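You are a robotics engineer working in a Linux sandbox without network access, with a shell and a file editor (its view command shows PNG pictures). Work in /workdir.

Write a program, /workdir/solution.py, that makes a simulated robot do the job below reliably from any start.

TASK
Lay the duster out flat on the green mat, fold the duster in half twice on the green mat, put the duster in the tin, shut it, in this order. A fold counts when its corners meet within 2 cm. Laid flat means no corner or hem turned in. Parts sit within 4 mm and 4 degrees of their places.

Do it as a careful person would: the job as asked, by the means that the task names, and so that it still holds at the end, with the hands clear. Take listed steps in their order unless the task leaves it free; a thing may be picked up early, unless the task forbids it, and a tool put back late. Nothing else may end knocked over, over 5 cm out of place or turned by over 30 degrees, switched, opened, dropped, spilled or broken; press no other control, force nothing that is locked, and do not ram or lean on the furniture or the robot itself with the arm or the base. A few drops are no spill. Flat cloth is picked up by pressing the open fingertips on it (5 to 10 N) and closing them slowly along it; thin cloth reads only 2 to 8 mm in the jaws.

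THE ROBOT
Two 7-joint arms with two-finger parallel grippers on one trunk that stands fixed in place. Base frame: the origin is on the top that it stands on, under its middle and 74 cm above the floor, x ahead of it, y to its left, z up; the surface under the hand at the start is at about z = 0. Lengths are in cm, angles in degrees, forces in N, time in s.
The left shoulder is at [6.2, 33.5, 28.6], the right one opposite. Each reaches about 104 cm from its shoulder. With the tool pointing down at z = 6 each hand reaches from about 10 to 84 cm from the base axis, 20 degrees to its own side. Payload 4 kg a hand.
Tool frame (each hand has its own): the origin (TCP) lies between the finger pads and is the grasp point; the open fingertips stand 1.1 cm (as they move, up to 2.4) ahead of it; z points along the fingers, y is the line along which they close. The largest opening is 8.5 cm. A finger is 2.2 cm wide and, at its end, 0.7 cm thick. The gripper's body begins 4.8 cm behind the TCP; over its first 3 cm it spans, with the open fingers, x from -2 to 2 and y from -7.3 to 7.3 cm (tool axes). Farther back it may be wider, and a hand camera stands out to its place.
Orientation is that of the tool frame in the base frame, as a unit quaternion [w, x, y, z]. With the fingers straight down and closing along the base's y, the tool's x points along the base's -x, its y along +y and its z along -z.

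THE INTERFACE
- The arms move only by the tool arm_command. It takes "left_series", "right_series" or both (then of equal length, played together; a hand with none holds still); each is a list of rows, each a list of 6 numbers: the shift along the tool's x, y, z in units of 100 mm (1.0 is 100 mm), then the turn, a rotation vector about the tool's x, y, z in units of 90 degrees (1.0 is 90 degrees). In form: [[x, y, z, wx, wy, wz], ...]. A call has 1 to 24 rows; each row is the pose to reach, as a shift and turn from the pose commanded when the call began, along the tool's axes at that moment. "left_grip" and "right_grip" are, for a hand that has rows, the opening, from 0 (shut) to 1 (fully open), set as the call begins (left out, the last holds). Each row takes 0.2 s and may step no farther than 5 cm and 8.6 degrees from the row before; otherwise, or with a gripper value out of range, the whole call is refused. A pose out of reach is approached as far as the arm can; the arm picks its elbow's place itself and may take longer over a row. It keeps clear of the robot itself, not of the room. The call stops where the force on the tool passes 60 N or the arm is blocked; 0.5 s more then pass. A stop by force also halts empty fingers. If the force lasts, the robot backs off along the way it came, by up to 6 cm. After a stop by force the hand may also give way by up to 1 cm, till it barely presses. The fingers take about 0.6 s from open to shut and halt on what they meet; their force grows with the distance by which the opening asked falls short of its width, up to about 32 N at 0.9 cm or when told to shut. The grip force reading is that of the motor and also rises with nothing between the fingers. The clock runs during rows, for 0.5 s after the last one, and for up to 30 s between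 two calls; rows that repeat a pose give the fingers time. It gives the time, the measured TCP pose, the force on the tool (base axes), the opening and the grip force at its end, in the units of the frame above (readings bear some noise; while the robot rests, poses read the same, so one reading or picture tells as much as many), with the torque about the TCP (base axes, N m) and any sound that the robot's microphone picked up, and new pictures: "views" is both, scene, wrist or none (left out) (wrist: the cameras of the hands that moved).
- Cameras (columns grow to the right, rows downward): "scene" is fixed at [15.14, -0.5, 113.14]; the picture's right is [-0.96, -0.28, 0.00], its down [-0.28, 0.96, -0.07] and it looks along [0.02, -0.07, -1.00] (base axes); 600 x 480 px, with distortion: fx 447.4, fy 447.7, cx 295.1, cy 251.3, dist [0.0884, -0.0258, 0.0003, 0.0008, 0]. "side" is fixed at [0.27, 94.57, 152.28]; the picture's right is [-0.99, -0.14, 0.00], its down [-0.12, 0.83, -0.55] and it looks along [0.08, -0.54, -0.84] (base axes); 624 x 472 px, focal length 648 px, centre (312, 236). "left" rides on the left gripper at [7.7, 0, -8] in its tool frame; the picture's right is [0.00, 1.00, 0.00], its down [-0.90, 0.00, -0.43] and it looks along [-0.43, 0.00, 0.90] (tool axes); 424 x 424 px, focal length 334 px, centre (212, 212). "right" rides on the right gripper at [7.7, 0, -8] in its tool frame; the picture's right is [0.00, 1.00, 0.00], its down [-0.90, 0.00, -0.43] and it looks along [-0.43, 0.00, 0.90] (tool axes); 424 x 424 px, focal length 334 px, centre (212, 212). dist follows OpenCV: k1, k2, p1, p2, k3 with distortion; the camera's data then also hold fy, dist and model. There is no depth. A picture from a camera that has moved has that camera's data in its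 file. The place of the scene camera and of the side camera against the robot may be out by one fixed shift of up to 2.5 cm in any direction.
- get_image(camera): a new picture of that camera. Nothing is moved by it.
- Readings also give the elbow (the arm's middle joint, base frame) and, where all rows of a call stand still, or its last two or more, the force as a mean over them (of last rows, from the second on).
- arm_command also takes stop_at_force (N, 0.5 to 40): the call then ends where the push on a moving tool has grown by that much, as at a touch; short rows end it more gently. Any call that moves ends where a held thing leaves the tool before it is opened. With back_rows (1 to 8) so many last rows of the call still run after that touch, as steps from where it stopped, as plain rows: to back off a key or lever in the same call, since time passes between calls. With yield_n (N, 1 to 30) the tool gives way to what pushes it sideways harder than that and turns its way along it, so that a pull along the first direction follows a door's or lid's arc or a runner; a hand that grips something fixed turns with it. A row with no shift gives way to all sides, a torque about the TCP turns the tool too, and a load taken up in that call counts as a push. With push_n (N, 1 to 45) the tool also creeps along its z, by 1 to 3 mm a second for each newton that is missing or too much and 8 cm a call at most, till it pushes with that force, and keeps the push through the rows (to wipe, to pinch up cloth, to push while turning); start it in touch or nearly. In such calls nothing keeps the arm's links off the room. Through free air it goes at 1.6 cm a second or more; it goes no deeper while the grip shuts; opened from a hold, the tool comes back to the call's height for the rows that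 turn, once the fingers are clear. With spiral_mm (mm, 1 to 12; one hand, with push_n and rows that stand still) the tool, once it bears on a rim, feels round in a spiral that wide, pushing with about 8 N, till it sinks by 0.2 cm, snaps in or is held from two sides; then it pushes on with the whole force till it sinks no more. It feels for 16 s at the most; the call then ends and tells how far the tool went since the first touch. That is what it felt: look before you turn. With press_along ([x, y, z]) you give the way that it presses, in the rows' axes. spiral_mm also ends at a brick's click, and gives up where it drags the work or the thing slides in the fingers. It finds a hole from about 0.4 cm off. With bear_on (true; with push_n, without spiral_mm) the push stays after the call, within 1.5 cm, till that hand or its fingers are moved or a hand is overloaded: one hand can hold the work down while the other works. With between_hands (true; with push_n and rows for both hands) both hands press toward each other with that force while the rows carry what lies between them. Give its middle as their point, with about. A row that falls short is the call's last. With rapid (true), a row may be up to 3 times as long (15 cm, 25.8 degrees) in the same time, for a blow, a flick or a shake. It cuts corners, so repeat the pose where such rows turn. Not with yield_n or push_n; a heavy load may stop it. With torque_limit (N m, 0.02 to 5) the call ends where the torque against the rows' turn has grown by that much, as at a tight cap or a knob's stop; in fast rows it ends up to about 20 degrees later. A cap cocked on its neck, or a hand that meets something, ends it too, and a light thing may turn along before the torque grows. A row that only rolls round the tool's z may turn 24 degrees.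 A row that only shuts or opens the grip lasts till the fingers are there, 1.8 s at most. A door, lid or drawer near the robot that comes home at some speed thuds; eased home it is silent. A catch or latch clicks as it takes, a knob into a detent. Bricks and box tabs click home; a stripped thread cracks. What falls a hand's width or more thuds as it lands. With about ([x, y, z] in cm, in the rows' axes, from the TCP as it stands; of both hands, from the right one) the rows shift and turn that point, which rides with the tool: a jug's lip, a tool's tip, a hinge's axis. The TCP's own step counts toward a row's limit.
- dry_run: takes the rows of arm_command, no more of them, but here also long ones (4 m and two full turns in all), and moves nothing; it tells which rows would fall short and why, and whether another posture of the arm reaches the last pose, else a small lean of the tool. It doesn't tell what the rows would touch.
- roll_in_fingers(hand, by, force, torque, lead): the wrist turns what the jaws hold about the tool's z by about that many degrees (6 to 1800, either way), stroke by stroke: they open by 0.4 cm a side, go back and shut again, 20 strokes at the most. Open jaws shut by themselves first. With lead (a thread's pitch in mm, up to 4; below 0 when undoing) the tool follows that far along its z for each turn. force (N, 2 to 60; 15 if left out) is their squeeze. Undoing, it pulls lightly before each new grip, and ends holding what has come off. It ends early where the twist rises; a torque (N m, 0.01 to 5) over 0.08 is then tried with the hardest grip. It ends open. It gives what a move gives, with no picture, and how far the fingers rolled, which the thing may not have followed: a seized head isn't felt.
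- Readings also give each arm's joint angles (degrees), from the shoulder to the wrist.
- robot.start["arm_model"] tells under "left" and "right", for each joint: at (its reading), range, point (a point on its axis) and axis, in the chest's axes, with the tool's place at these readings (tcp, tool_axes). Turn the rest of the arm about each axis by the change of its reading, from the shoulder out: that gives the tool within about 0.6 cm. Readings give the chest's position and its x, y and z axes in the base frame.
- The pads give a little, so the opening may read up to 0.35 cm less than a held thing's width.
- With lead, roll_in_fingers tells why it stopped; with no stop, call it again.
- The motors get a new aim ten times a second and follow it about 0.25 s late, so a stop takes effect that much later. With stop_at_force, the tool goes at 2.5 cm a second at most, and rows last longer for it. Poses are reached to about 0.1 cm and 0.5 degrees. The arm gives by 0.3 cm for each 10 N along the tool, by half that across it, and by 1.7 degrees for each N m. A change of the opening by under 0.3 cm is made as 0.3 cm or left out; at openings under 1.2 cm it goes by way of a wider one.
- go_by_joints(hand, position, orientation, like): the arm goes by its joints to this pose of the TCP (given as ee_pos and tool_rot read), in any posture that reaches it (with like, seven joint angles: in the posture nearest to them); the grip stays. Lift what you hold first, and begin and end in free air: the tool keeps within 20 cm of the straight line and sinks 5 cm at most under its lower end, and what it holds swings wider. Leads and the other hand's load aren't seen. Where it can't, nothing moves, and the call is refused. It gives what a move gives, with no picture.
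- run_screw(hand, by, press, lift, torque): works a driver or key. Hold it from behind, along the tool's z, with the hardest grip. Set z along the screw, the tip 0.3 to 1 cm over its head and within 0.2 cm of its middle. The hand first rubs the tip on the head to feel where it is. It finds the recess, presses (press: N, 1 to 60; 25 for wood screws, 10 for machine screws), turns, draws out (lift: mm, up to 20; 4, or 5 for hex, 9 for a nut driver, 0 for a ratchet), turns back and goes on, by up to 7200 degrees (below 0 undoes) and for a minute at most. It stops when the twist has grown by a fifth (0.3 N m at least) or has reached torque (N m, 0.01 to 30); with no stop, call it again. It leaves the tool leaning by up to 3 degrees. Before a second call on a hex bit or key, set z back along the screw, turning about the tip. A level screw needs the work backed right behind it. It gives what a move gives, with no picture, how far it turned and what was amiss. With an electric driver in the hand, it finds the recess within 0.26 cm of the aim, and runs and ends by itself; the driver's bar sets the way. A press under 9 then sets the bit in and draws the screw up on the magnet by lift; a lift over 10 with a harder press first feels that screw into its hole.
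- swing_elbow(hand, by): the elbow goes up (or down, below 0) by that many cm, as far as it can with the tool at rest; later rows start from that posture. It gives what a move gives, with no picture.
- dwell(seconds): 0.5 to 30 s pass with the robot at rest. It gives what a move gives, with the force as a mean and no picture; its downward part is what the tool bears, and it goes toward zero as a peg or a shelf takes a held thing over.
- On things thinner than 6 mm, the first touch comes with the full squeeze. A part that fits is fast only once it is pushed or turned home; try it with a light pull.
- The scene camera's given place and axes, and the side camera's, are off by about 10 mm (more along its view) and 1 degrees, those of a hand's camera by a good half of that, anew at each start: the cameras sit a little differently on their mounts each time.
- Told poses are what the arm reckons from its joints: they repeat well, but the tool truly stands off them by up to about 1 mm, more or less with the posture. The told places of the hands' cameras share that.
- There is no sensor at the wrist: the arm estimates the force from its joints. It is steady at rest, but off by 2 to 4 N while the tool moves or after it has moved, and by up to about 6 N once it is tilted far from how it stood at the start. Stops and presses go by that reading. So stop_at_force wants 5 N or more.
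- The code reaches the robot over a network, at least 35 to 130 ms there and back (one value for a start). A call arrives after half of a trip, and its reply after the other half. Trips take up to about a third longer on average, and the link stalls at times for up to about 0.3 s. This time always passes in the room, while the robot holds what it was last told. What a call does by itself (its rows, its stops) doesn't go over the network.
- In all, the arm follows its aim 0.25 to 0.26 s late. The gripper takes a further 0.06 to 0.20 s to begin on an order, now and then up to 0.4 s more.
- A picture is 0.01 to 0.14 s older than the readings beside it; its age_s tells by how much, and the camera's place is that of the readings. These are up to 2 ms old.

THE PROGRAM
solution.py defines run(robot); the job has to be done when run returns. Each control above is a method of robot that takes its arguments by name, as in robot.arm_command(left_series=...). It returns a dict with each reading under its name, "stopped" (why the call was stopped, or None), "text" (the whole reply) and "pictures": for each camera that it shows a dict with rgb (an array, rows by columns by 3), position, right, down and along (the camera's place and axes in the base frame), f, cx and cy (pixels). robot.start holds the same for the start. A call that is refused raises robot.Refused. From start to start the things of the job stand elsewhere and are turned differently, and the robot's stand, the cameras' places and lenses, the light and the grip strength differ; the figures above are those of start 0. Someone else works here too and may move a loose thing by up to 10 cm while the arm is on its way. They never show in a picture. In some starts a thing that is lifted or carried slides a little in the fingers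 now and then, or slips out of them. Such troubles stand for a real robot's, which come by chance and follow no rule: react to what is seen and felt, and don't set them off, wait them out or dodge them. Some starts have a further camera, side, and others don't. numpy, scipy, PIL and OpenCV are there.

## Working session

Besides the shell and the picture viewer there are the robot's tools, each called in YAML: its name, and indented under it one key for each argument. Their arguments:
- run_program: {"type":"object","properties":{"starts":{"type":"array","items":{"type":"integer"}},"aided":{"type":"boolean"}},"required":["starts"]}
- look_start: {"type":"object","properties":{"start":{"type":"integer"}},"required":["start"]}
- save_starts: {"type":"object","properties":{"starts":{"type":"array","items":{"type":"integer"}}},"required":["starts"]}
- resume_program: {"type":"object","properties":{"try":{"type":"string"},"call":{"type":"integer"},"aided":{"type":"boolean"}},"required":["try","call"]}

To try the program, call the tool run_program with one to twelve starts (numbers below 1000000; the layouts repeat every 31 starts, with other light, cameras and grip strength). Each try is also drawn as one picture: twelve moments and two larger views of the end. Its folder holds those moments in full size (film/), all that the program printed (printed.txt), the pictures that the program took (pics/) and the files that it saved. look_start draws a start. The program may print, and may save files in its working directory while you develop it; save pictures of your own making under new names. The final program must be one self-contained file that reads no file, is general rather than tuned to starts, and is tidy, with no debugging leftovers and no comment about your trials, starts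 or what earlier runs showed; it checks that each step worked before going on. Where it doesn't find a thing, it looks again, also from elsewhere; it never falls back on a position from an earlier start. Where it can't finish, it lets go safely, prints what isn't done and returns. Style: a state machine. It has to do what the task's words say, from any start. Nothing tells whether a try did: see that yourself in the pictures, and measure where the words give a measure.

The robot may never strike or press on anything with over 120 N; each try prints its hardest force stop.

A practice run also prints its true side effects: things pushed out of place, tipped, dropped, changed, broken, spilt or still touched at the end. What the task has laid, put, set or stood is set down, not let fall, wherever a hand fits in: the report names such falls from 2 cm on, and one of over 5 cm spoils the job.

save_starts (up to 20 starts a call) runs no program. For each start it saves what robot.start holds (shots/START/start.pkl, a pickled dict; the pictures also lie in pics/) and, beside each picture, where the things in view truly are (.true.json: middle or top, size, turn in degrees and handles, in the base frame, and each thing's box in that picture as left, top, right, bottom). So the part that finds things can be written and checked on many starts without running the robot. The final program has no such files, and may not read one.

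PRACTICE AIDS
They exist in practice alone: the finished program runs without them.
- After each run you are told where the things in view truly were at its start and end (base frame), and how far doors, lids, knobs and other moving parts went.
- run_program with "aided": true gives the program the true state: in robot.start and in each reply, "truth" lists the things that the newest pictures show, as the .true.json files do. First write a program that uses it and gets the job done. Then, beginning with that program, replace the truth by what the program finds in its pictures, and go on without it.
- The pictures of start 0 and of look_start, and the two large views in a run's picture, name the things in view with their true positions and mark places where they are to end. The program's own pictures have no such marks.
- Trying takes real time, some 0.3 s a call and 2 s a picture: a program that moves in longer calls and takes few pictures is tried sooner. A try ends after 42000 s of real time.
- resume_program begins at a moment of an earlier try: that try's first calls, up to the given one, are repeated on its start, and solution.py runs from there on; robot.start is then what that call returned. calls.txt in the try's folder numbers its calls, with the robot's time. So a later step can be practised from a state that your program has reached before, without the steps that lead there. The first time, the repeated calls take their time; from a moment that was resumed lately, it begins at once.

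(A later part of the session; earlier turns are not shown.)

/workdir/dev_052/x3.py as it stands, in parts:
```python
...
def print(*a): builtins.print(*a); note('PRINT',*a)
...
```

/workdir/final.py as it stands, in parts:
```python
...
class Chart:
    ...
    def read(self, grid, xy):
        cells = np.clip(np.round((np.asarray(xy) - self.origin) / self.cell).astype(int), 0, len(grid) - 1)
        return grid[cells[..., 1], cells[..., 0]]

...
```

View /workdir/m.png

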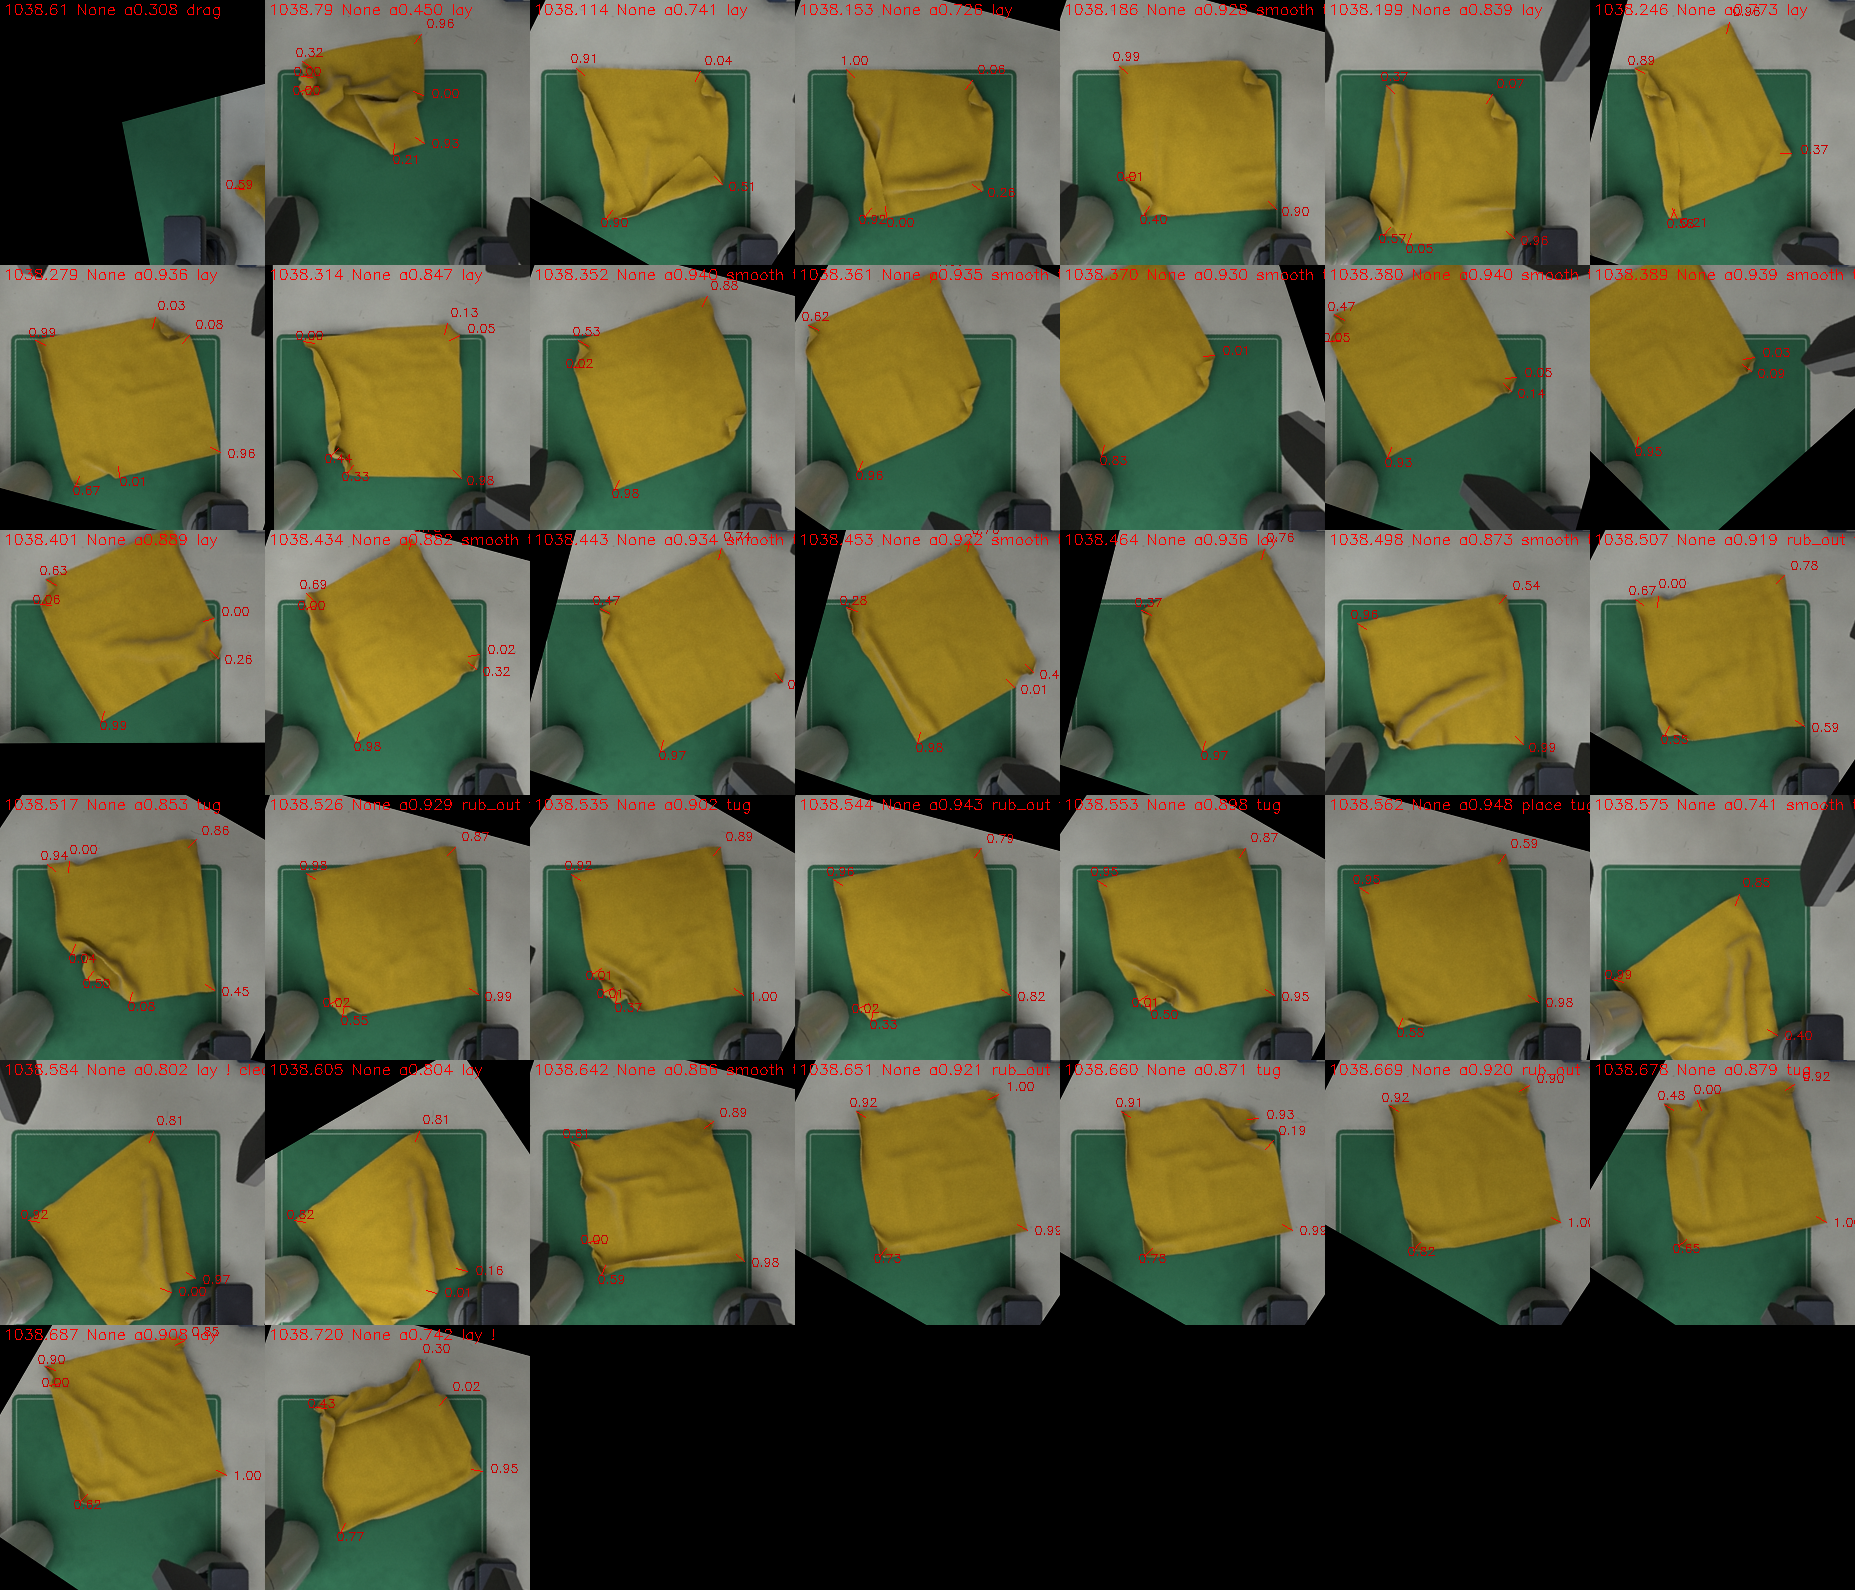

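```bash
cd /workdir; awk '/STATE spread after call 560/,/STATE spread after call 569/' runs/052_start1038/log.txt | cut -c1-230; sed -n 1,116p dev/arms.py
```

```text
STATE spread after call 560 t 1149.0
  margin 2.1 at 0 of 17 {'right': [15.0, 17.0, 36.0, -15.0, -19.0, 5.0]}
561 arm_ t=1153.8 real=4508 {'right_grip': 1.0}  
    r [14.15, 17.66, 37.89] F [-2.4, 0.1, 0.7] w 8.52 0.1 q [93, 31, 2, 54, 18, 100, -104] e [5, -11, 65]
562 arm_ t=1154.6 real=4509 {'views': 'wrist'}  
    r [14.17, 17.68, 37.84] F [-3.1, 0.0, 0.3] w 8.52 0.0 q [93, 32, 2, 54, 18, 100, -104] e [5, -11, 64]
== find_duster [.] -> Outline(a0.948 open1.00 [Tip([35.2, 5.3] 143 q0.58) Tip([29.2, 31.8] -122 q0.97) Tip([3.6, 24.5] -17 q0.57) Tip([8.5, -0.7] 56 q0.97)])
== flaws [[Tip([29.2, 31.8] 238 q0.98) Tip([3.6, 24.5] 328 q0.58) Tip([8.5, -0.7] 418 q0.98) Tip([35.2, 5.3] 508 q0.59)]] -> [2.08 1.31]
>> place [. R([19.02, 15.43] 13.2 [27.8, 27.8] t0.0) [Tip([29.2, 31.8] 238 q0.98) Tip([3.6, 24.5] 328 q0.58) Tip([8.5, -0.7] 418 q0.98) Tip([35.2, 5.3] 508 q0.59)]]
== resting_place [R([19.02, 15.43] 13.2 [27.8, 27.8] t0.0) R([14.98, 16.89] -0.0 [36.7, 37.7] t0.2)] -> R([15.39, 15.97] 20.0 [27.8, 27.8] t0.0)
>> tug [. Tip([3.6, 24.5] 328 q0.58) [-6.0, -0.3] 6.76]
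  margin 0.6 at 7 of 8 {'right': [7.0, 22.0, 12.0, -32.0, 12.0, -7.0]}
563 arm_ t=1157.8 real=4514 {'right_grip': 0.07058823529411765}  
    r [7.55, 22.1, 13.83] F [-1.8, 0.1, 0.6] w 0.55 0.1 q [77, 38, -7, 86, -11, 51, -108] e [12, -8, 62]
  margin 0.7 at 0 of 1 {'right': [7.0, 22.0, 12.0, -32.0, 12.0, -7.0]}
564 arm_ t=1158.6 real=4516 {'views': 'wrist'}  
    r [7.56, 22.07, 13.78] F [-0.3, -1.0, -0.1] w 0.55 0.1 q [77, 38, -7, 86, -11, 50, -107] e [12, -8, 62]
== hover [. right [7.0, 22.4, 0.6, -31.8, 11.9, -7.4] 0.60] -> Outline(a0.172 open0.52 [Tip([6.6, 27.3] -67 q0.02) Tip([3.4, 24.7] -13 q0.58)])
== differs [] -> False
  margin 0.7 at 1 of 5 {'right': [7.0, 22.0, 2.0, -32.0, 12.0, -7.0]}
565 arm_ t=1160.3 real=4518 {'right_grip': 0.07058823529411765}  
    r [7.38, 22.2, 3.79] F [-1.2, 0.1, 1.3] w 0.55 0.1 q [77, 48, -8, 91, -12, 36, -104] e [14, -3, 57]
566 arm_ t=1161.7 real=4524 {'stop_at_force': 5} stopped in row 4 (right hand): the force on the tool changed by as much as was asked; the commanded pose now l 
    r [7.42, 22.23, 2.91] F [-0.8, -0.4, 2.5] w 0.55 0.1 q [77, 48, -8, 91, -12, 36, -104] e [14, -3, 57]
567 arm_ t=1162.7 real=4528 {'push_n': 6.3}  
    r [7.42, 22.23, 2.9] F [-1.0, 0.2, 5.1] M [0.01, 0.05, 0.19] w 0.6 0.1 q [76, 48, -8, 91, -12, 35, -104] e [14, -3, 57]
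  margin 1.9 at 0 of 9 {'right': [1.0, 23.0, 1.0, -25.0, 13.0, -22.0]}
568 arm_ t=1165.3 real=4542 {'push_n': 6.3}  
    r [2.0, 21.85, 2.67] F [1.1, -1.3, 4.4] M [0.35, -0.44, 0.06] w 0.65 0.2 q [74, 46, -18, 109, -14, 5, -96] e [15, -4, 58]
569 arm_ t=1167.0 real=4550 {}  
    r [1.66, 21.41, 12.28] F [-2.5, -2.2, 0.5] w 0.55 0.1 q [71, 34, -22, 115, -27, 4, -105] e [14, -11, 64]
STATE spread after call 569 t 1167.0


# ---------------------------------------------------------------- arms

MIRROR = {"left": np.ones(7), "right": np.array([-1, 1, -1, 1, -1, 1, -1])}
JOINT_LIMITS = np.array([175, 126, 175, 145, 175, 117, 175])
ELBOW_ROOM = 14.0
SWING_HEIGHT = 16.0
OPEN_SPACE = {"left": (30, 20, 25), "right": (32, -12, 25)}


class Trouble(Exception):
    """A step did not go as planned."""


class Arms:
    """Moves both hands through poses given in the base frame."""

    def __init__(self, robot):
        self.robot, self.reading = robot, robot.start
        self.boxes, self.shut = [], dict.fromkeys(HANDS, False)

    def tcp(self, hand):
        w, x, y, z = self.reading[hand + "_tool_rot"]
        return np.array(self.reading[hand + "_ee_pos"], float), Rot.from_quat([x, y, z, w]).as_matrix()

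    def width(self, hand):
        return self.reading[hand + "_grip_width"]

    def holds(self, hand):
        """Whether the fingers are shut on something."""
        return self.shut[hand] and self.width(hand) > 0.015

    def force(self, hand):
        return np.array(self.reading[hand + "_wrist_force"], float)

    def angles(self, hand):
        return self.reading[hand + "_joint angles"] * MIRROR[hand]

    def where(self, hand):
        """The hand's pose, with its yaw counted the way the last joint has turned."""
        place, rot = self.tcp(hand)
        p = pose(place + TCP_TO_TIP * rot[:, 2], place[2] + TCP_TO_TIP * rot[2, 2], 0,
                 np.degrees(np.arccos(np.clip(-rot[2, 2], -1, 1))), heading(-rot[:, 2]))
        p[3] = heading((lean_matrix(p[None])[0].T @ rot)[:, 0])
        p[3] += 360 * np.round((posture(hand, p)[0][0, 6] - self.angles(hand)[6]) / 360)
        return p

    def balls(self, hand):
        return arm_balls(hand, self.where(hand), self.reading[hand + "_elbow"])

    def trace(self, routes, step=3.5, turn=7.5):
        """Evenly spaced poses from where the hands are through their waypoints."""
        ways = {h: [self.where(h)] + list(np.atleast_2d(r)) for h, r in routes.items()}
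        legs = max(map(len, ways.values()))
        ways = np.array([w + w[-1:] * (legs - len(w)) for w in ways.values()])
        rows = []
        for a, b in zip(ways.swapaxes(0, 1)[:-1], ways.swapaxes(0, 1)[1:]):
            lean = np.linalg.norm(np.vstack([a, b])[:, 4:], axis=1).max()
            spin = np.linalg.norm((b - a)[:, 3:], axis=1).max() * (1 + lean / 220)
            shift = np.linalg.norm((b - a)[:, :3], axis=1).max() + TCP_TO_TIP * np.radians(spin) / 2
            n = int(np.ceil(max(shift / step, spin / turn, 1)))
            rows += [a + (b - a) * k / n for k in range(1, n + 1)]
        return dict(zip(routes, np.array(rows).swapaxes(0, 1)))

    def series(self, hand, poses):
        place, rot = self.tcp(hand)
        places, rots = frames(poses)
        turns = Rot.from_matrix(rot.T @ rots).as_rotvec(degrees=True)
        return np.c_[(places - place) @ rot / 10, turns / 90].tolist()

    def play(self, rows, grip=None, views="none", **options):
        """Runs rows of poses, in as many calls as they need; False if a call was stopped."""
        count = len(next(iter(rows.values())))
        self.shut.update({h: opening == 0 for h, opening in (grip or {}).items()})
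        for part in np.array_split(np.arange(count), -(-count // 24)):
            call = {h + "_series": self.series(h, r[part]) for h, r in rows.items()}
            call.update({h + "_grip": min(opening / FULL_OPENING, 1) for h, opening in (grip or {}).items()})
            self.reading = self.robot.arm_command(views=views if part[-1] == count - 1 else "none", **call, **options)
            stopped = self.reading["stopped"] or ""
            self.shut.update({h: False for h in HANDS if "thing left the tool" in stopped and h + " hand" in stopped})
            if stopped or "out of reach" in self.reading["text"]:
                return False
        return True

    def move(self, routes, step=3.5, turn=7.5, **options):
        return self.play(self.trace(routes, step, turn), **options)

    def hold(self, hands, rows, **options):
        return self.play({h: np.tile(self.where(h), (rows, 1)) for h in hands}, **options)

    def margin(self, rows):
        """Smallest gap (cm) along rows of poses; near joint limits count as small gaps."""
        balls = {h: arm_balls(h, rows[h]) if h in rows else self.balls(h) for h in HANDS}
        gaps = [ball_gap(balls["left"], balls["right"])]
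        for hand, poses in rows.items():
            gaps += [clearance(hand, poses, self.boxes), 1 + joint_margin(hand, poses) / 3]
        return np.min(gaps, axis=0)

    def steer(self, routes, fixed_end=True, step=2.5):
        """Poses along the routes, with the hands leaned and turned where they lack room."""
        plain = {h: np.vstack([self.where(h), r]) for h, r in self.trace(routes, step, 7.5).items()}
        rows = dict(plain)
        for mind_other in (False, True):
            for hand in rows:
                other = arm_balls(OTHER[hand], rows[OTHER[hand]]) if OTHER[hand] in rows else self.balls(OTHER[hand])
                if OTHER[hand] in rows and not mind_other:
                    other = None
                if room_for(hand, rows[hand], self.boxes, other)[2:].min(initial=np.inf) < SAFE_GAP - 0.7:
                    rows[hand] = swerve(hand, plain[hand], self.boxes, other, fixed_end)
        return {h: r[1:] for h, r in rows.items()}

    def set_posture(self, hand, p):
        """Takes the arm to pose p with its elbow straight up."""
        place, rot = frames(p)
        angles = posture(hand, p)[0][0] * MIRROR[hand]
```

```bash
cd /workdir; head -5 dev/two.py; grep -n "push_n" dev/two.py dev/tri.py dev/fold?.py dev/lay1.py dev/sc?.py e?.py 2>/dev/null | cut -c1-200; python3 - <<'E'
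import glob,re
n=0
for f in sorted(glob.glob('/workdir/runs/0*/log.txt')):
    L=open(f).read().split('\n')
    for i,l in enumerate(L[:-2]):
        if 'push_n' in l and L[i+1].startswith('    l') and L[i+2].startswith('    r'):
            n+=1
            if n<4: print(f,l[:150],L[i+1][:100],L[i+2][:100],sep='\n')
print(n)
E
python3 t61.py; sed -n 165,240p dev/arms.py
```

```text
STARTS=[int(s) for s in '0 1 2 3 4 5 7 21 14 9 19 11'.split()]
def idx(): return STARTS.index(startno()) if startno() in STARTS else startno()%12
LIMIT.update(t=480,real=2500)
V='wrist' if VIEWS else 'none'; VB='both' if VIEWS else 'none'
dev/fold2.py:14:        a.play({h:np.tile(a.where(h),(6,1)) for h in HANDS},push_n=8.0)
/workdir/runs/030_start1/log.txt
85 arm_ t=187.5 real=953 {'push_n': 8.0}  
    l [32.4, 30.39, 2.75] F [1.3, -1.0, 8.2] w 2.28 0.1 q [-19, 38, -32, 132, 40, 29, -60] e [30, 42
    r [7.23, 23.28, 3.29] F [-0.1, -4.8, 7.7] w 2.28 0.1 q [66, 47, -26, 107, 51, 8, -84] e [19, -5,
/workdir/runs/030_start1/log.txt
144 arm_ t=295.1 real=1555 {'push_n': 8.0}  
    l [30.55, 29.75, 2.97] F [0.0, -2.5, 7.1] w 2.31 0.1 q [0, 35, -20, 134, 37, 28, 104] e [30, 34,
    r [9.59, 23.56, 3.28] F [1.4, -3.0, 7.8] w 2.31 0.4 q [60, 49, -22, 104, -28, 12, 0] e [22, -6, 
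/workdir/runs/030_start19/log.txt
84 arm_ t=182.1 real=875 {'push_n': 8.0}  
    l [32.44, 30.38, 2.81] F [-0.6, 0.5, 7.7] w 2.36 0.4 q [-21, 39, -35, 132, 43, 30, -63] e [30, 4
    r [7.13, 23.07, 3.18] F [-1.9, -3.9, 8.1] w 2.44 0.7 q [62, 49, -33, 107, 68, 13, -100] e [22, -
13
1023 2.08 [[-7.4, 5.2], [-7.0, 6.3], [-6.0, 6.6], [-6.7, 6.3]]
1028 2.86 [[-8.8, 2.6], [-7.6, 4.3], [-7.5, 4.8], [-8.7, 3.4]]
1033 1.53 [[-7.6, 5.4], [-7.5, 6.2], [-7.1, 6.3], [-6.9, 6.4]]
1043 2.13 [[-7.6, 4.0], [-6.9, 5.7], [-7.2, 5.7], [-7.0, 5.8]]
1048 3.09 [[-6.7, 6.1], [-5.7, 9.0], [-6.7, 7.4], [-6.5, 7.1]]
1053 1.24 [[-7.1, 6.4], [-6.6, 7.5], [-7.6, 7.2], [-7.5, 7.4]]
1027 13.02 [[-1.4, -4.9], [-6.9, 5.2], [-7.3, 5.6], [-6.1, 7.0]]
1032 1.85 [[-6.8, 5.9], [-6.1, 7.6], [-7.1, 7.1], [-7.0, 7.0]]
1037 1.64 [[-6.2, 6.7], [-6.1, 7.9], [-6.7, 7.9], [-6.6, 7.7]]
1042 2.42 [[-7.7, 3.9], [-7.1, 5.0], [-7.7, 5.8], [-7.2, 6.0]]
1047 1.14 [[-6.8, 6.6], [-6.4, 7.7], [-7.3, 7.3], [-7.1, 7.4]]
    def strain(self, hand, poses):
        """Whether the elbow would come near a wall along poses, and whether the arm would leave its usual posture."""
        angles, elbows = foresee(hand, self.angles(hand), poses)
        _, lift, roll, _, _, wrist, _ = angles[-1]
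        return (min(box.gap(elbows).min() for box in self.boxes) < ELBOW_ROOM,
                abs(roll) > np.clip(25 + 1.5 * lift, 25, 70) or wrist < 0 or (abs(angles) > JOINT_LIMITS - 2).any())

    def retreat(self, hand):
        """Takes a hand that is hemmed in up and aside, by the way that has most room and strains the arm least."""
        def merit(rows):
            angles, elbows = foresee(hand, self.angles(hand), rows[hand])
            gaps = np.min([self.margin(rows), *(box.gap(elbows) - ELBOW_ROOM / 2 for box in self.boxes)], axis=0)
            beyond = np.maximum(abs(angles) - JOINT_LIMITS, 0).max()
            return np.minimum(gaps, SAFE_GAP).mean() - beyond / 2 - dist(rows[hand][-1, :3], OPEN_SPACE[hand]) / 20

        start = self.where(hand)
        ways = [self.trace({hand: [start + 1.5 * UP, start + pose(10 * unit(way), rise, 0)]}, 2.0)
                for way, rise in product(range(0, 360, 45), (4, 10))]
        self.play(max(ways, key=merit), stop_at_force=15)

    def swing(self, hand, goal, **options):
        """Takes an empty hand to a pose by the arm's joints, which sets the elbow straight again."""
        def room(stops):
            centres, radii = swept_balls(hand, np.vstack([self.angles(hand), posture(hand, stops)[0]]))
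            gaps = [(box.gap(centres) - radii).min() for box in self.boxes]
            return min(2.0, *gaps, *room_for(hand, stops, self.boxes, self.balls(OTHER[hand]))[:-1])

        start = self.where(hand)
        if start[2] < SWING_HEIGHT - 1:
            self.glide({hand: start + UP * (SWING_HEIGHT - start[2])}, fixed_end=False)
        end = goal + UP * max(SWING_HEIGHT - goal[2], 0)
        middle = (self.where(hand) + end) / 2
        stops = max([[end]] + [[middle + pose((x, 0), z, 0), end] for z in (4, 14) for x in (0, 8, -8)], key=room)
        if room(stops) < 0:
            return False
        try:
            for stop in stops:
                self.set_posture(hand, stop)
        except self.robot.Refused:
            return False
        return self.glide({hand: goal}, **options)

    def way(self, hand, goal, height=11.0):
        """Rows from a hand to a pose, over what stands on the table and round the robot."""
        start = self.where(hand)
        near = dist(start[:2], goal[:2]) < 7
        rise, drop = (p + UP * max(0 if near else height - p[2], 0) for p in (start, goal))
        middle, best = (rise + drop) / 2, None
        for x, y, z in ((0, 0, 0), (10, 0, 6), (20, 0, 8), (10, -12, 6), (10, 12, 6), (0, 0, 16)):
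            route = [rise, middle + [x, y, z, 0, 0, 0], drop, goal]
            route = [b for a, b in zip([start] + route, route) if dist(a, b) > 0.01] or [goal]
            rows = self.trace(self.steer({hand: route}, step=4.0), 4.4, 7.9)
            gaps = self.margin(rows)
            merit = gaps[1:].min(initial=SAFE_GAP) - min(gaps[0], gaps[-1], SAFE_GAP)
            if best is None or merit > best[0]:
                best = merit, rows if gaps[1:].min(initial=SAFE_GAP) > -1.0 else None
            if merit > -1.2:
                break
        return best[1]

    def travel(self, hand, goal, **options):
        """Takes an empty hand to a pose."""
        rows = self.way(hand, goal)
        if rows and not any(self.strain(hand, rows[hand])) and self.play(rows, **options):
            return
        if not self.swing(hand, goal, **options):
            rows = self.way(hand, goal)
            if not rows or self.strain(hand, rows[hand])[0] or not self.play(rows, **options):
                raise Trouble(f"the {hand} hand does not get through")
```

```bash
cd /workdir; cat dev/core.py; cat dev/fake.py ff.sh
```

```text
from collections import namedtuple
from contextlib import suppress
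from itertools import product

import cv2
import numpy as np
from scipy.ndimage import gaussian_filter1d, maximum_filter1d
from scipy.optimize import least_squares, minimize
from scipy.spatial.transform import Rotation as Rot

# ---------------------------------------------------------------- geometry

HANDS = ("left", "right")
OTHER = {"left": "right", "right": "left"}
SHOULDER = {"left": np.array([6.0, 33.0, 28.6]), "right": np.array([6.0, -33.0, 28.6])}
UPPER_ARM, FOREARM, WRIST_TO_TCP = 42.1, 31.5, 31.0
JOINT_SIGNS = np.array([-1, 1, 1, 1, 1, 1, 1])
TCP_TO_TIP = 2.3
FULL_OPENING, FINGER, FINGER_LINK = 8.5, 0.7, 5.7
SAFE_GAP = 2.5
UP = np.array([0, 0, 1.0, 0, 0, 0])

# Balls that enclose the hand: x, y, z in the tool frame, and radius.
HAND_BALLS = np.array([
    [0, 1.8, 0.6, 1.3], [0, -1.8, 0.6, 1.3], [0, 2.4, -2.2, 1.7], [0, -2.4, -2.2, 1.7],
    [0, 4.6, -6.3, 2.5], [0, -4.6, -6.3, 2.5], [0, 0, -6.3, 2.8], [0, 0, -11, 4.4], [-4.2, 0, -10.5, 2.6],
    [7.9, 0, -9.3, 2.2], [4.8, 2.6, -15, 2.7], [4.8, -2.6, -15, 2.7],
    [0, 0, -17.5, 4.3], [0, 0, -24, 4.3], [0, 0, -31, 5.5]])

# The robot's fixed parts as rods: one end, other end, radius.
FIXED_RODS = [((6, 33, 0), (6, 33, 16), 4.8), ((6, -33, 0), (6, -33, 16), 4.8),
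              ((6, 33, 16), (6, 33, 29), 6.2), ((6, -33, 16), (6, -33, 29), 6.2),
              ((0, 0, -1), (0, 0, 0), 5.6), ((0, 0, 0), (0, 0, 9), 3.2), ((6.6, -2.2, 12), (6.6, 2.2, 12), 1.5),
              ((6.6, 2.2, 12), (-10, 2.2, 12), 1.5), ((6.6, -2.2, 12), (-10, -2.2, 12), 1.5),
              ((0, 0, 12), (-16, 0, 74), 2.8)]


def unit(deg):
    return np.array([np.cos(np.radians(deg)), np.sin(np.radians(deg))])


def heading(v):
    return np.degrees(np.arctan2(v[1], v[0]))


def nearest(angle, to, period=360):
    return to + (angle - to + period / 2) % period - period / 2


def dist(a, b):
    return float(np.linalg.norm(np.asarray(a, float) - b))


def pose(xy, z, yaw, lean=0.0, toward=0.0):
    """Fingertip place, heading of the hand's camera side, and lean of the hand's body."""
    return np.r_[xy[0], xy[1], z, yaw, lean * unit(toward)]


def turned(p, xy, turn):
    """Pose p, taken level to another place and turned about the upright."""
    return pose(xy, p[2], p[3] + turn, np.hypot(*p[4:]), heading(p[4:]) + turn)


def lean_matrix(p):
    return Rot.from_rotvec(np.c_[-p[:, 5], p[:, 4], np.zeros(len(p))], degrees=True).as_matrix()


def frames(poses):
    """TCP places and tool rotations of poses."""
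    p = np.atleast_2d(poses)
    turn = Rot.from_euler("z", p[:, 3:4], degrees=True).as_matrix() * [1, -1, -1]
    rot = lean_matrix(p) @ turn
    return p[:, :3] - TCP_TO_TIP * rot[:, :, 2], rot


def posture(hand, poses):
    """Elbow-up joint angles (degrees, signs of the left arm), elbows and wrists of poses."""
    tcp, rot = frames(poses)
    wrist = tcp - WRIST_TO_TCP * rot[:, :, 2]
    v = wrist - SHOULDER[hand]
    span = np.linalg.norm(v, axis=1)
    swing = np.arctan2(v[:, 1], v[:, 0])
    bend = np.arccos(np.clip((span**2 - UPPER_ARM**2 - FOREARM**2) / (2 * UPPER_ARM * FOREARM), -1, 1))
    lift = np.arccos(v[:, 2] / span) - np.arctan2(FOREARM * np.sin(bend), UPPER_ARM + FOREARM * np.cos(bend))
    upper = Rot.from_euler("ZY", np.c_[swing, lift]).as_matrix()[:, :, 2]
    m = Rot.from_euler("ZY", np.c_[swing, lift + bend]).as_matrix().transpose(0, 2, 1) @ (rot * [-1, -1, 1])
    angles = np.c_[-swing, lift, 0 * lift, bend, np.arctan2(m[:, 1, 2], m[:, 0, 2]),
                   np.arccos(np.clip(m[:, 2, 2], -1, 1)), np.arctan2(m[:, 2, 1], -m[:, 2, 0])]
    angles = np.degrees(angles)
    angles[:, 6] = nearest(angles[:, 6], -angles[:, 0] - np.atleast_2d(poses)[:, 3])
    return angles, SHOULDER[hand] + UPPER_ARM * upper, wrist


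def foresee(hand, angles, poses):
    """Joint angles and elbows along poses, each reached with the least motion of the joints, as the arm does it."""
    q, course = np.radians(angles) * JOINT_SIGNS, []
    for wrist, goal in zip(posture(hand, poses)[2], frames(poses)[1] * [-1, -1, 1]):
        for _ in range(2):
            rot, axes = np.eye(3), []
            for k, angle in enumerate(q):
                axes.append(rot[:, 2 - k % 2])
                rot = Rot.from_rotvec(angle * axes[-1]).as_matrix() @ rot
            elbow, fore = SHOULDER[hand] + UPPER_ARM * axes[2], FOREARM * axes[4]
            levers = [elbow + fore - SHOULDER[hand]] * 3 + [fore] + [0 * fore] * 3
            error = np.r_[wrist - elbow - fore, Rot.from_matrix(goal @ rot.T).as_rotvec()]
            q = q + np.linalg.pinv(np.c_[np.cross(axes, levers), axes].T) @ error
        course.append(np.r_[np.degrees(q) * JOINT_SIGNS, elbow])
    return np.hsplit(np.array(course), [7])


def unwound(hand, poses):
    """Poses with their yaw counted so that the last joint is within half a turn of its middle."""
    p = np.array(poses, float)
    p[..., 3] += 360 * np.round(posture(hand, p)[0][:, 6] / 360).reshape(p.shape[:-1])
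    return p


def roll_excess(hand, xy, yaw):
    """By how much an upright hand's yaw has to change for its last joint to stay well within range."""
    roll = posture(hand, pose(xy, 10, yaw))[0][0, 6]
    return roll - np.clip(roll, -155, 155)


def joint_margin(hand, poses):
    """Degrees left to the nearest joint limit or awkward posture."""
    q = posture(hand, poses)[0]
    return np.min([141 - q[:, 3], q[:, 3] - 15, q[:, 5] - 8, 114 - q[:, 5],
                   170 - abs(q[:, 6]), 110 - abs(q[:, 4])], axis=0)


def balls_round(hand, tcp, rot, elbow):
    """Centres (pose, ball, xyz) and radii of balls round the hand, forearm and upper arm."""
    wrist = tcp - WRIST_TO_TCP * rot[:, :, 2]
    parts = [tcp[:, None] + np.einsum("nij,bj->nbi", rot, HAND_BALLS[:, :3]),
             np.stack([wrist + (elbow - wrist) * t for t in (0.25, 0.5, 0.75, 1)], 1),
             np.stack([elbow + (SHOULDER[hand] - elbow) * t for t in (0.2, 0.4, 0.6)], 1)]
    return np.concatenate(parts, 1), np.r_[HAND_BALLS[:, 3], 4.5, 4.5, 5.5, 6.5, 6.0, 5.5, 5.5]


def arm_balls(hand, poses, elbow=None):
    return balls_round(hand, *frames(poses), posture(hand, poses)[1] if elbow is None else np.atleast_2d(elbow))


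def swept_balls(hand, stops):
    """Balls round the arm while its joints turn evenly from one set of angles to the next."""
    q = np.linspace(stops[:-1], stops[1:], 20).reshape(-1, 7) * JOINT_SIGNS
    upper = Rot.from_euler("ZYZ", q[:, :3], degrees=True)
    fore = upper * Rot.from_euler("YZ", q[:, 3:5], degrees=True)
    rot = (fore * Rot.from_euler("YZ", q[:, 5:], degrees=True)).as_matrix() * [-1, -1, 1]
    elbow = SHOULDER[hand] + upper.apply([0, 0, UPPER_ARM])
    return balls_round(hand, elbow + fore.apply([0, 0, FOREARM]) + WRIST_TO_TCP * rot[:, :, 2], rot, elbow)


def rod_distance(points, a, b):
    a, ab = np.asarray(a, float), np.subtract(b, a)
    t = np.clip((points - a) @ ab / (ab @ ab), 0, 1)
    return np.linalg.norm(points - a - t[..., None] * ab, axis=-1)


def ball_gap(first, second):
    (a, ra), (b, rb) = first, second
    gaps = np.linalg.norm(a[:, :, None] - b[:, None], axis=-1) - ra[:, None] - rb
    return gaps.min(axis=(1, 2))


class Rect:
    """A rectangle that lies level, with the height of its top."""

    def __init__(self, centre, yaw, size, top=0.0):
        self.centre, self.yaw, self.top = np.array(centre[:2], float), float(yaw), top
        self.size = np.broadcast_to(np.asarray(size, float), 2)

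    def axes(self):
        return np.array([unit(self.yaw), unit(self.yaw + 90)])

    def at(self, u, v):
        return self.centre + np.array([u, v]) @ self.axes()

    def facing(self, yaw):
        """The same rectangle, with its first axis the one nearest to yaw."""
        quarters = round((nearest(self.yaw, yaw, 90) - self.yaw) / 90)
        return Rect(self.centre, self.yaw + 90 * quarters, np.roll(self.size, quarters), self.top)

    def corners(self):
        return np.array([self.at(*(self.size / 2 * s)) for s in ((1, 1), (-1, 1), (-1, -1), (1, -1))])

    def rim(self, count=3):
        """Points round the outline, so many to a side."""
        corners = self.corners()
        return np.vstack([np.linspace(a, b, count, endpoint=False) for a, b in zip(corners, np.roll(corners, -1, 0))])

    def outside(self, xy):
        """Signed distance of points from the outline, below zero inside."""
        d = abs((np.asarray(xy)[..., :2] - self.centre) @ self.axes().T) - self.size / 2
        return np.linalg.norm(np.maximum(d, 0), axis=-1) + np.minimum(d.max(axis=-1), 0)

    def gap(self, points):
        return np.hypot(np.maximum(self.outside(points), 0), np.maximum(points[..., 2] - self.top, 0))


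def clearance(hand, poses, boxes=()):
    """Smallest gap of the arm to the table, the robot's fixed parts, its own upper arm and boxes."""
    centres, radii = arm_balls(hand, poses)
    n = len(HAND_BALLS)
    gaps = [(centres[:, 2:, 2] - radii[2:]).min(1) + 1.0,
            ball_gap((centres[:, :n - 1], radii[:n - 1]), (centres[:, -3:], radii[-3:]))]
    gaps += [(rod_distance(centres[:, :-2], a, b) - r - radii[:-2]).min(1) for a, b, r in FIXED_RODS]
    gaps += [(box.gap(centres) - radii).min(1) for box in boxes]
    return np.min(gaps, axis=0)


def room_for(hand, poses, boxes, other=None):
    """Gap (cm) of poses to everything, the other arm's balls included; limits count as gaps."""
    gaps = [clearance(hand, poses, boxes), 1 + joint_margin(hand, poses) / 3,
            (56 - np.linalg.norm(np.atleast_2d(poses)[:, 4:], axis=1)) / 4]
    if other is not None:
        gaps.append(ball_gap(arm_balls(hand, poses), other))
    return np.min(gaps, axis=0)


SWERVES = np.array([(0, 0, 0, yaw, x, y) for yaw in range(-40, 41, 20) for x in range(-40, 41, 8)
                    for y in range(-40, 41, 8) if np.hypot(x, y) <= 42], float)
SWERVE_COST = ((SWERVES / [1, 1, 1, 40, 24, 24])**2).sum(1)
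SWERVE_STEP = (SWERVES[:, None, 3:] - SWERVES[:, 3:]) / [20, 8, 8]
SWERVE_STEP = np.where(abs(SWERVE_STEP).max(-1) > 1, np.inf, 0.4 * (SWERVE_STEP**2).sum(-1))


def swerve(hand, poses, boxes, other, fixed_end):
    """Leans and turns the hand along a fingertip path as little as keeps the arm clear."""
    cost, came_from = np.where(SWERVE_COST == 0, 0, np.inf), []
    for i in range(1, len(poses)):
        beside = other and (other[0][[min(i, len(other[0]) - 1)]], other[1])
        room = room_for(hand, poses[i] + SWERVES, boxes, beside)
        total = cost[:, None] + SWERVE_STEP
        came_from.append(total.argmin(0))
        cost = total.min(0) + SWERVE_COST + 3 * np.maximum(SAFE_GAP - room, 0)**2
    chosen = [SWERVE_COST.argmin() if fixed_end else cost.argmin()]
    for back in came_from[::-1]:
        chosen.append(back[chosen[-1]])
    offsets = SWERVES[chosen[::-1]]
    offsets[1:-1] = (offsets[:-2] + 2 * offsets[1:-1] + offsets[2:]) / 4
    return poses + offsets
# kinematic stand-in for the robot with a crude renderer, to check plans offline:  fake.py LAYOUT
import numpy as np,pickle,copy,sys,cv2,json,time
from scipy.spatial.transform import Rotation as Rot
class Fake:
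    class Refused(Exception): pass
    def __init__(s,n,S,flat=None):
        s.S=S; start=pickle.load(open(f'/workdir/shots/{n}/start.pkl','rb')); T={t['name']:t for t in json.load(open(f'/workdir/shots/{n}/pics/000_scene.true.json'))['things']}
        s.pics=start['pictures']; s.r={k:v for k,v in start.items() if k not in('pictures','arm_model')}; s.r.update(stopped=None,text=''); s.t=0
        s.tin=S.Rect(T['tin']['centre'],T['tin']['yaw'],18.6,5); s.lid=S.Rect(T['tin lid']['centre'],T['tin lid']['yaw'],18.8,1.5)
        c=np.array(T['duster']['own_corners'])[:,:2]; d=c[3]-c[2]; d/=np.linalg.norm(d); n_=np.array([d[1],-d[0]]); m=(c[2]+c[3])/2
        s.poly=np.array([c[2],c[2]+6*(d+n_),m+7*n_,c[3]+6*(n_-d),c[3],c[3]-6*(n_+d),m-8*n_,c[2]+6*(d-n_)]); s.own=[6,7,0,4]
        if flat: s.poly=S.Rect(flat[:2],flat[2],flat[3:5]).corners(); s.own=[0,1,2,3]
        s.rng=np.random.default_rng(n); s.held={}; s.start=s.reply(['scene','left','right'])
    def picture(s,c):
        S=s.S; p=dict(s.pics[c])
        if c in S.HANDS:
            P,R=s.tcp(c); p.update(position=(P+R@[7.7,0,-8]).tolist(),right=R[:,1].tolist(),down=(R@[-.9026,0,-.4305]).tolist(),along=(R@[-.4305,0,.9026]).tolist())
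        p.pop('dist',None); H,W=p['rgb'].shape[:2]; v,u=np.indices((H,W)); A=np.array([p['right'],p['down'],p['along']])
        ray=np.dstack([(u-p['cx'])/p['f'],(v-p['cy'])/p.get('fy',p['f']),np.ones((H,W))])@A; o=np.array(p['position'])
        g=lambda z:o[:2]+ray[...,:2]*((z-o[2])/np.minimum(ray[...,2:],-1e-3))
        im=np.full((H,W,3),150,np.uint8); im[S.Rect((15,17),0,(36.6,37.6)).outside(g(.2))<0]=(40,100,65)
        for z in(0,2.5,5): im[s.tin.outside(g(z))<0]=(30,50,105)
        G=np.zeros((1400,1400),np.uint8); cv2.fillPoly(G,[np.int32((s.poly+60)*10)],1); q=np.clip((g(.3)+60)*10+.5,0,1399).astype(int); im[(G[q[...,1],q[...,0]]>0)&((s.tin.outside(g(5))<-.5)|(s.tin.outside(s.poly.mean(0))>0))]=(170,130,20)
        for z in(s.lid.top-1.5,s.lid.top): im[s.lid.outside(g(z))<0]=(30,50,105)
        im[np.linalg.norm(g(s.lid.top+1.2)-s.lid.centre,axis=-1)<1.4]=160
        p['rgb']=im; return p
    def tcp(s,h): w,x,y,z=s.r[h+'_tool_rot']; return np.array(s.r[h+'_ee_pos']),Rot.from_quat([x,y,z,w]).as_matrix()
    def where(s,h): a=s.S.Arms.__new__(s.S.Arms); a.reading=s.r; return a.where(h)
    def reply(s,cams):
        s.r['time']=round(s.t,1)
        return dict(copy.deepcopy(s.r),pictures={c:s.picture(c) for c in cams},truth=[dict(name='duster',centre=s.poly.mean(0).tolist(),own_corners=np.c_[s.poly[s.own],[.3]*4].round(1).tolist(),top_z=1,lies_open=.5),dict(name='tin',top=0)]+[dict(name=k,centre=b.centre.round(2).tolist(),yaw=b.yaw,tilt=0) for k,b in(('tin',s.tin),('tin lid',s.lid))] if cams else [])
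    def _set(s,h,p,R):
        S=s.S; x,y,z,w=Rot.from_matrix(R).as_quat(); s.r[h+'_ee_pos']=p.round(2).tolist(); s.r[h+'_tool_rot']=[w,x,y,z]
        q,e,_=S.posture(h,s.where(h)); s.r[h+'_joint angles']=(q[0]*S.MIRROR[h]).tolist(); s.r[h+'_elbow']=e[0].tolist()
    def arm_command(s,**k):
        S=s.S; s.top=0; s.r['stopped']=None; hs=[h for h in S.HANDS if h+'_series' in k]; old={h:s.where(h) for h in hs}
        for h in hs:
            rows=np.array(k[h+'_series']); p,R=s.tcp(h); z=np.vstack([np.zeros(6),rows]); m=3 if k.get('rapid') else 1
            Q=Rot.from_rotvec(z[:,3:]*90,degrees=True); w=old[h]
            if len(rows)>24 or np.linalg.norm(np.diff(z[:,:3],axis=0),axis=1).max()>.5*m or np.degrees((Q[:-1].inv()*Q[1:]).magnitude()).max()>8.6*m: raise s.Refused('step')
            if h+'_grip' in k:
                s.r[h+'_grip_width']=k[h+'_grip']*8.5
                if k[h+'_grip']>.05: s.held.pop(h,None)
                elif h not in s.held:
                    if w[2]<1.9 and cv2.pointPolygonTest(np.float32(s.poly),tuple(map(float,w[:2])),True)>-.5: s.held[h]='poly'
                    elif np.linalg.norm(w[:2]-s.lid.centre)<1.5: s.held[h]='lid'
                    elif abs(s.tin.outside(w[:2]))<1.5: s.held[h]='tin'
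                if h in s.held: s.r[h+'_grip_width']=dict(poly=1.2 if cv2.contourArea(np.float32(s.poly))<450 and len(s.poly)==4 else .22,tin=.4,lid=2.5)[s.held[h]]
            for r in rows: s._set(h,p+R@r[:3]*10,R@Rot.from_rotvec(r[3:]*90,degrees=True).as_matrix()); s.top=max(s.top,s.where(h)[2])
            floor={'tin':2.2,'lid':1.7+4.3*(S.dist(s.where(h)[:2],s.tin.centre)<3)}.get(s.held.get(h),.3)
            if 'stop_at_force' in k and s.where(h)[2]<floor: p,R=s.tcp(h); s._set(h,p+[0,0,floor-s.where(h)[2]],R); s.r['stopped']='force'
            if 'push_n' in k and h+'_grip' not in k and h not in s.held and S.dist(old[h][:2],s.where(h)[:2])>.5:
                w=s.where(h); t=np.radians(np.clip(w[3]-old[h][3],-2,9)); s.poly=(s.poly-old[h][:2])@np.array([[np.cos(t),np.sin(t)],[-np.sin(t),np.cos(t)]])+w[:2]
        cloth=[h for h in s.held if s.held[h]=='poly']
        if len(cloth)==2 and len(hs)==2:
            a,b=s.where('left'),s.where('right'); m=(a+b)[:2]/2; d=(a-b)[:2]/S.dist(a[:2],b[:2]); n=np.array([d[1],-d[0]]); mv=m-(old['left']+old['right'])[:2]/2
            if abs(mv@n)>2: s.dirn=n*np.sign(mv@n)
            if max(a[2],b[2])>1.9 and abs(mv@n)>0: s.high=max(s.top,getattr(s,'high',0))
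            wide=S.dist(a[:2],b[:2])>17; rnd=lambda k:s.rng.normal(size=2)*k
            if min(a[2],b[2])<3.8 and getattr(s,'high',0)>8:
                if s.high>28: r=S.Rect(m-9.4*s.dirn+rnd(1),S.heading(d)+rnd(3)[0],27.7)
                elif wide: r=S.Rect(m-5.2*s.dirn+rnd(.5),S.heading(d)+rnd(1.5)[0],(28,14.2))
                elif s.high>18: r=S.Rect(s.tin.centre,s.tin.yaw,14.2)
                else: r=S.Rect(m-5.2*s.dirn+rnd(.5),S.heading(d)+rnd(2)[0],14.2)
                s.poly=r.corners(); s.own=[0,1,2,3]; s.high=0
        else:
            for h in hs:
                if h in s.held:
                    w=s.where(h); t=np.radians(w[3]-old[h][3]); R=np.array([[np.cos(t),np.sin(t)],[-np.sin(t),np.cos(t)]])
                    if s.held[h]=='poly':
                        area=cv2.contourArea(np.float32(s.poly))
                        if len(s.poly)==4 and area<250:
                            if s.tin.outside(w[:2])<0 and w[2]<4: s.poly=S.Rect(s.tin.centre,s.tin.yaw,14.2).corners()
                        elif len(s.poly)==4 and area<450:
                            if s.top>8 and 1.8<w[2]<4: s.poly=S.Rect(w[:2]+[0,2.2],0,14.2).corners()
                        elif len(cloth)==1 and S.dist(w[:2],old[h][:2])>12:
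                            u=S.unit(-95+s.rng.normal()*8); v=np.array([-u[1],u[0]]); c=w[:2]
                            u=S.unit(-108+s.rng.normal()*5); v=np.array([-u[1],u[0]]); s.poly=np.array([c-2*u,c+8*u-4*v,c+22*u-9*v,c+36*u,c+20*u+16*v,c+14*u+10*v,c+9*u+5*v]); s.own=[0,2,3,4]
                    else:
                        b=getattr(s,s.held[h]); b.centre=(b.centre-old[h][:2])@R+w[:2]; b.yaw+=np.degrees(t)
                        if s.held[h]=='lid': b.top+=w[2]-old[h][2]
        s.t+=len(rows)*.2+.6; v=k.get('views','none')
        return s.reply((hs if v in('wrist','both') else [])+(['scene'] if v in('scene','both') else []))
    def go_by_joints(s,hand,position,orientation,like):
        w,x,y,z=orientation; s.r[hand+'_joint angles']=like; s._set(hand,np.array(position),Rot.from_quat([x,y,z,w]).as_matrix()); return s.reply([])
    def dwell(s,seconds): s.t+=seconds; return s.reply([])
    def get_image(s,camera): r=s.reply([camera]); return dict(time=None,pictures=r['pictures'],text='',truth=r['truth'])
if __name__=='__main__':
    import os; sys.path.insert(0,'/workdir'); import solution as S
    n=int(sys.argv[1]); d=f'/workdir/runs/fake_start{n}'; os.system(f'rm -rf {d}; mkdir -p {d}'); os.chdir(d)
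    f=Fake(n%31,S,[float(v) for v in sys.argv[2:]]); t=time.process_time(); S.run(f); print('sim',round(f.t),'cpu',round(time.process_time()-t))
for n in "$@"; do (V=1 timeout 550 python3 dev/fake.py $n 2>&1 | grep -v '^[0-9]' | sed 's/^STATE //' | cut -c1-150 | uniq | tail -22 | tr '\n' ';' > /tmp/f$n.txt) & done; wait; for n in "$@"; do echo "[$n] $(cat /tmp/f$n.txt)"; done
```

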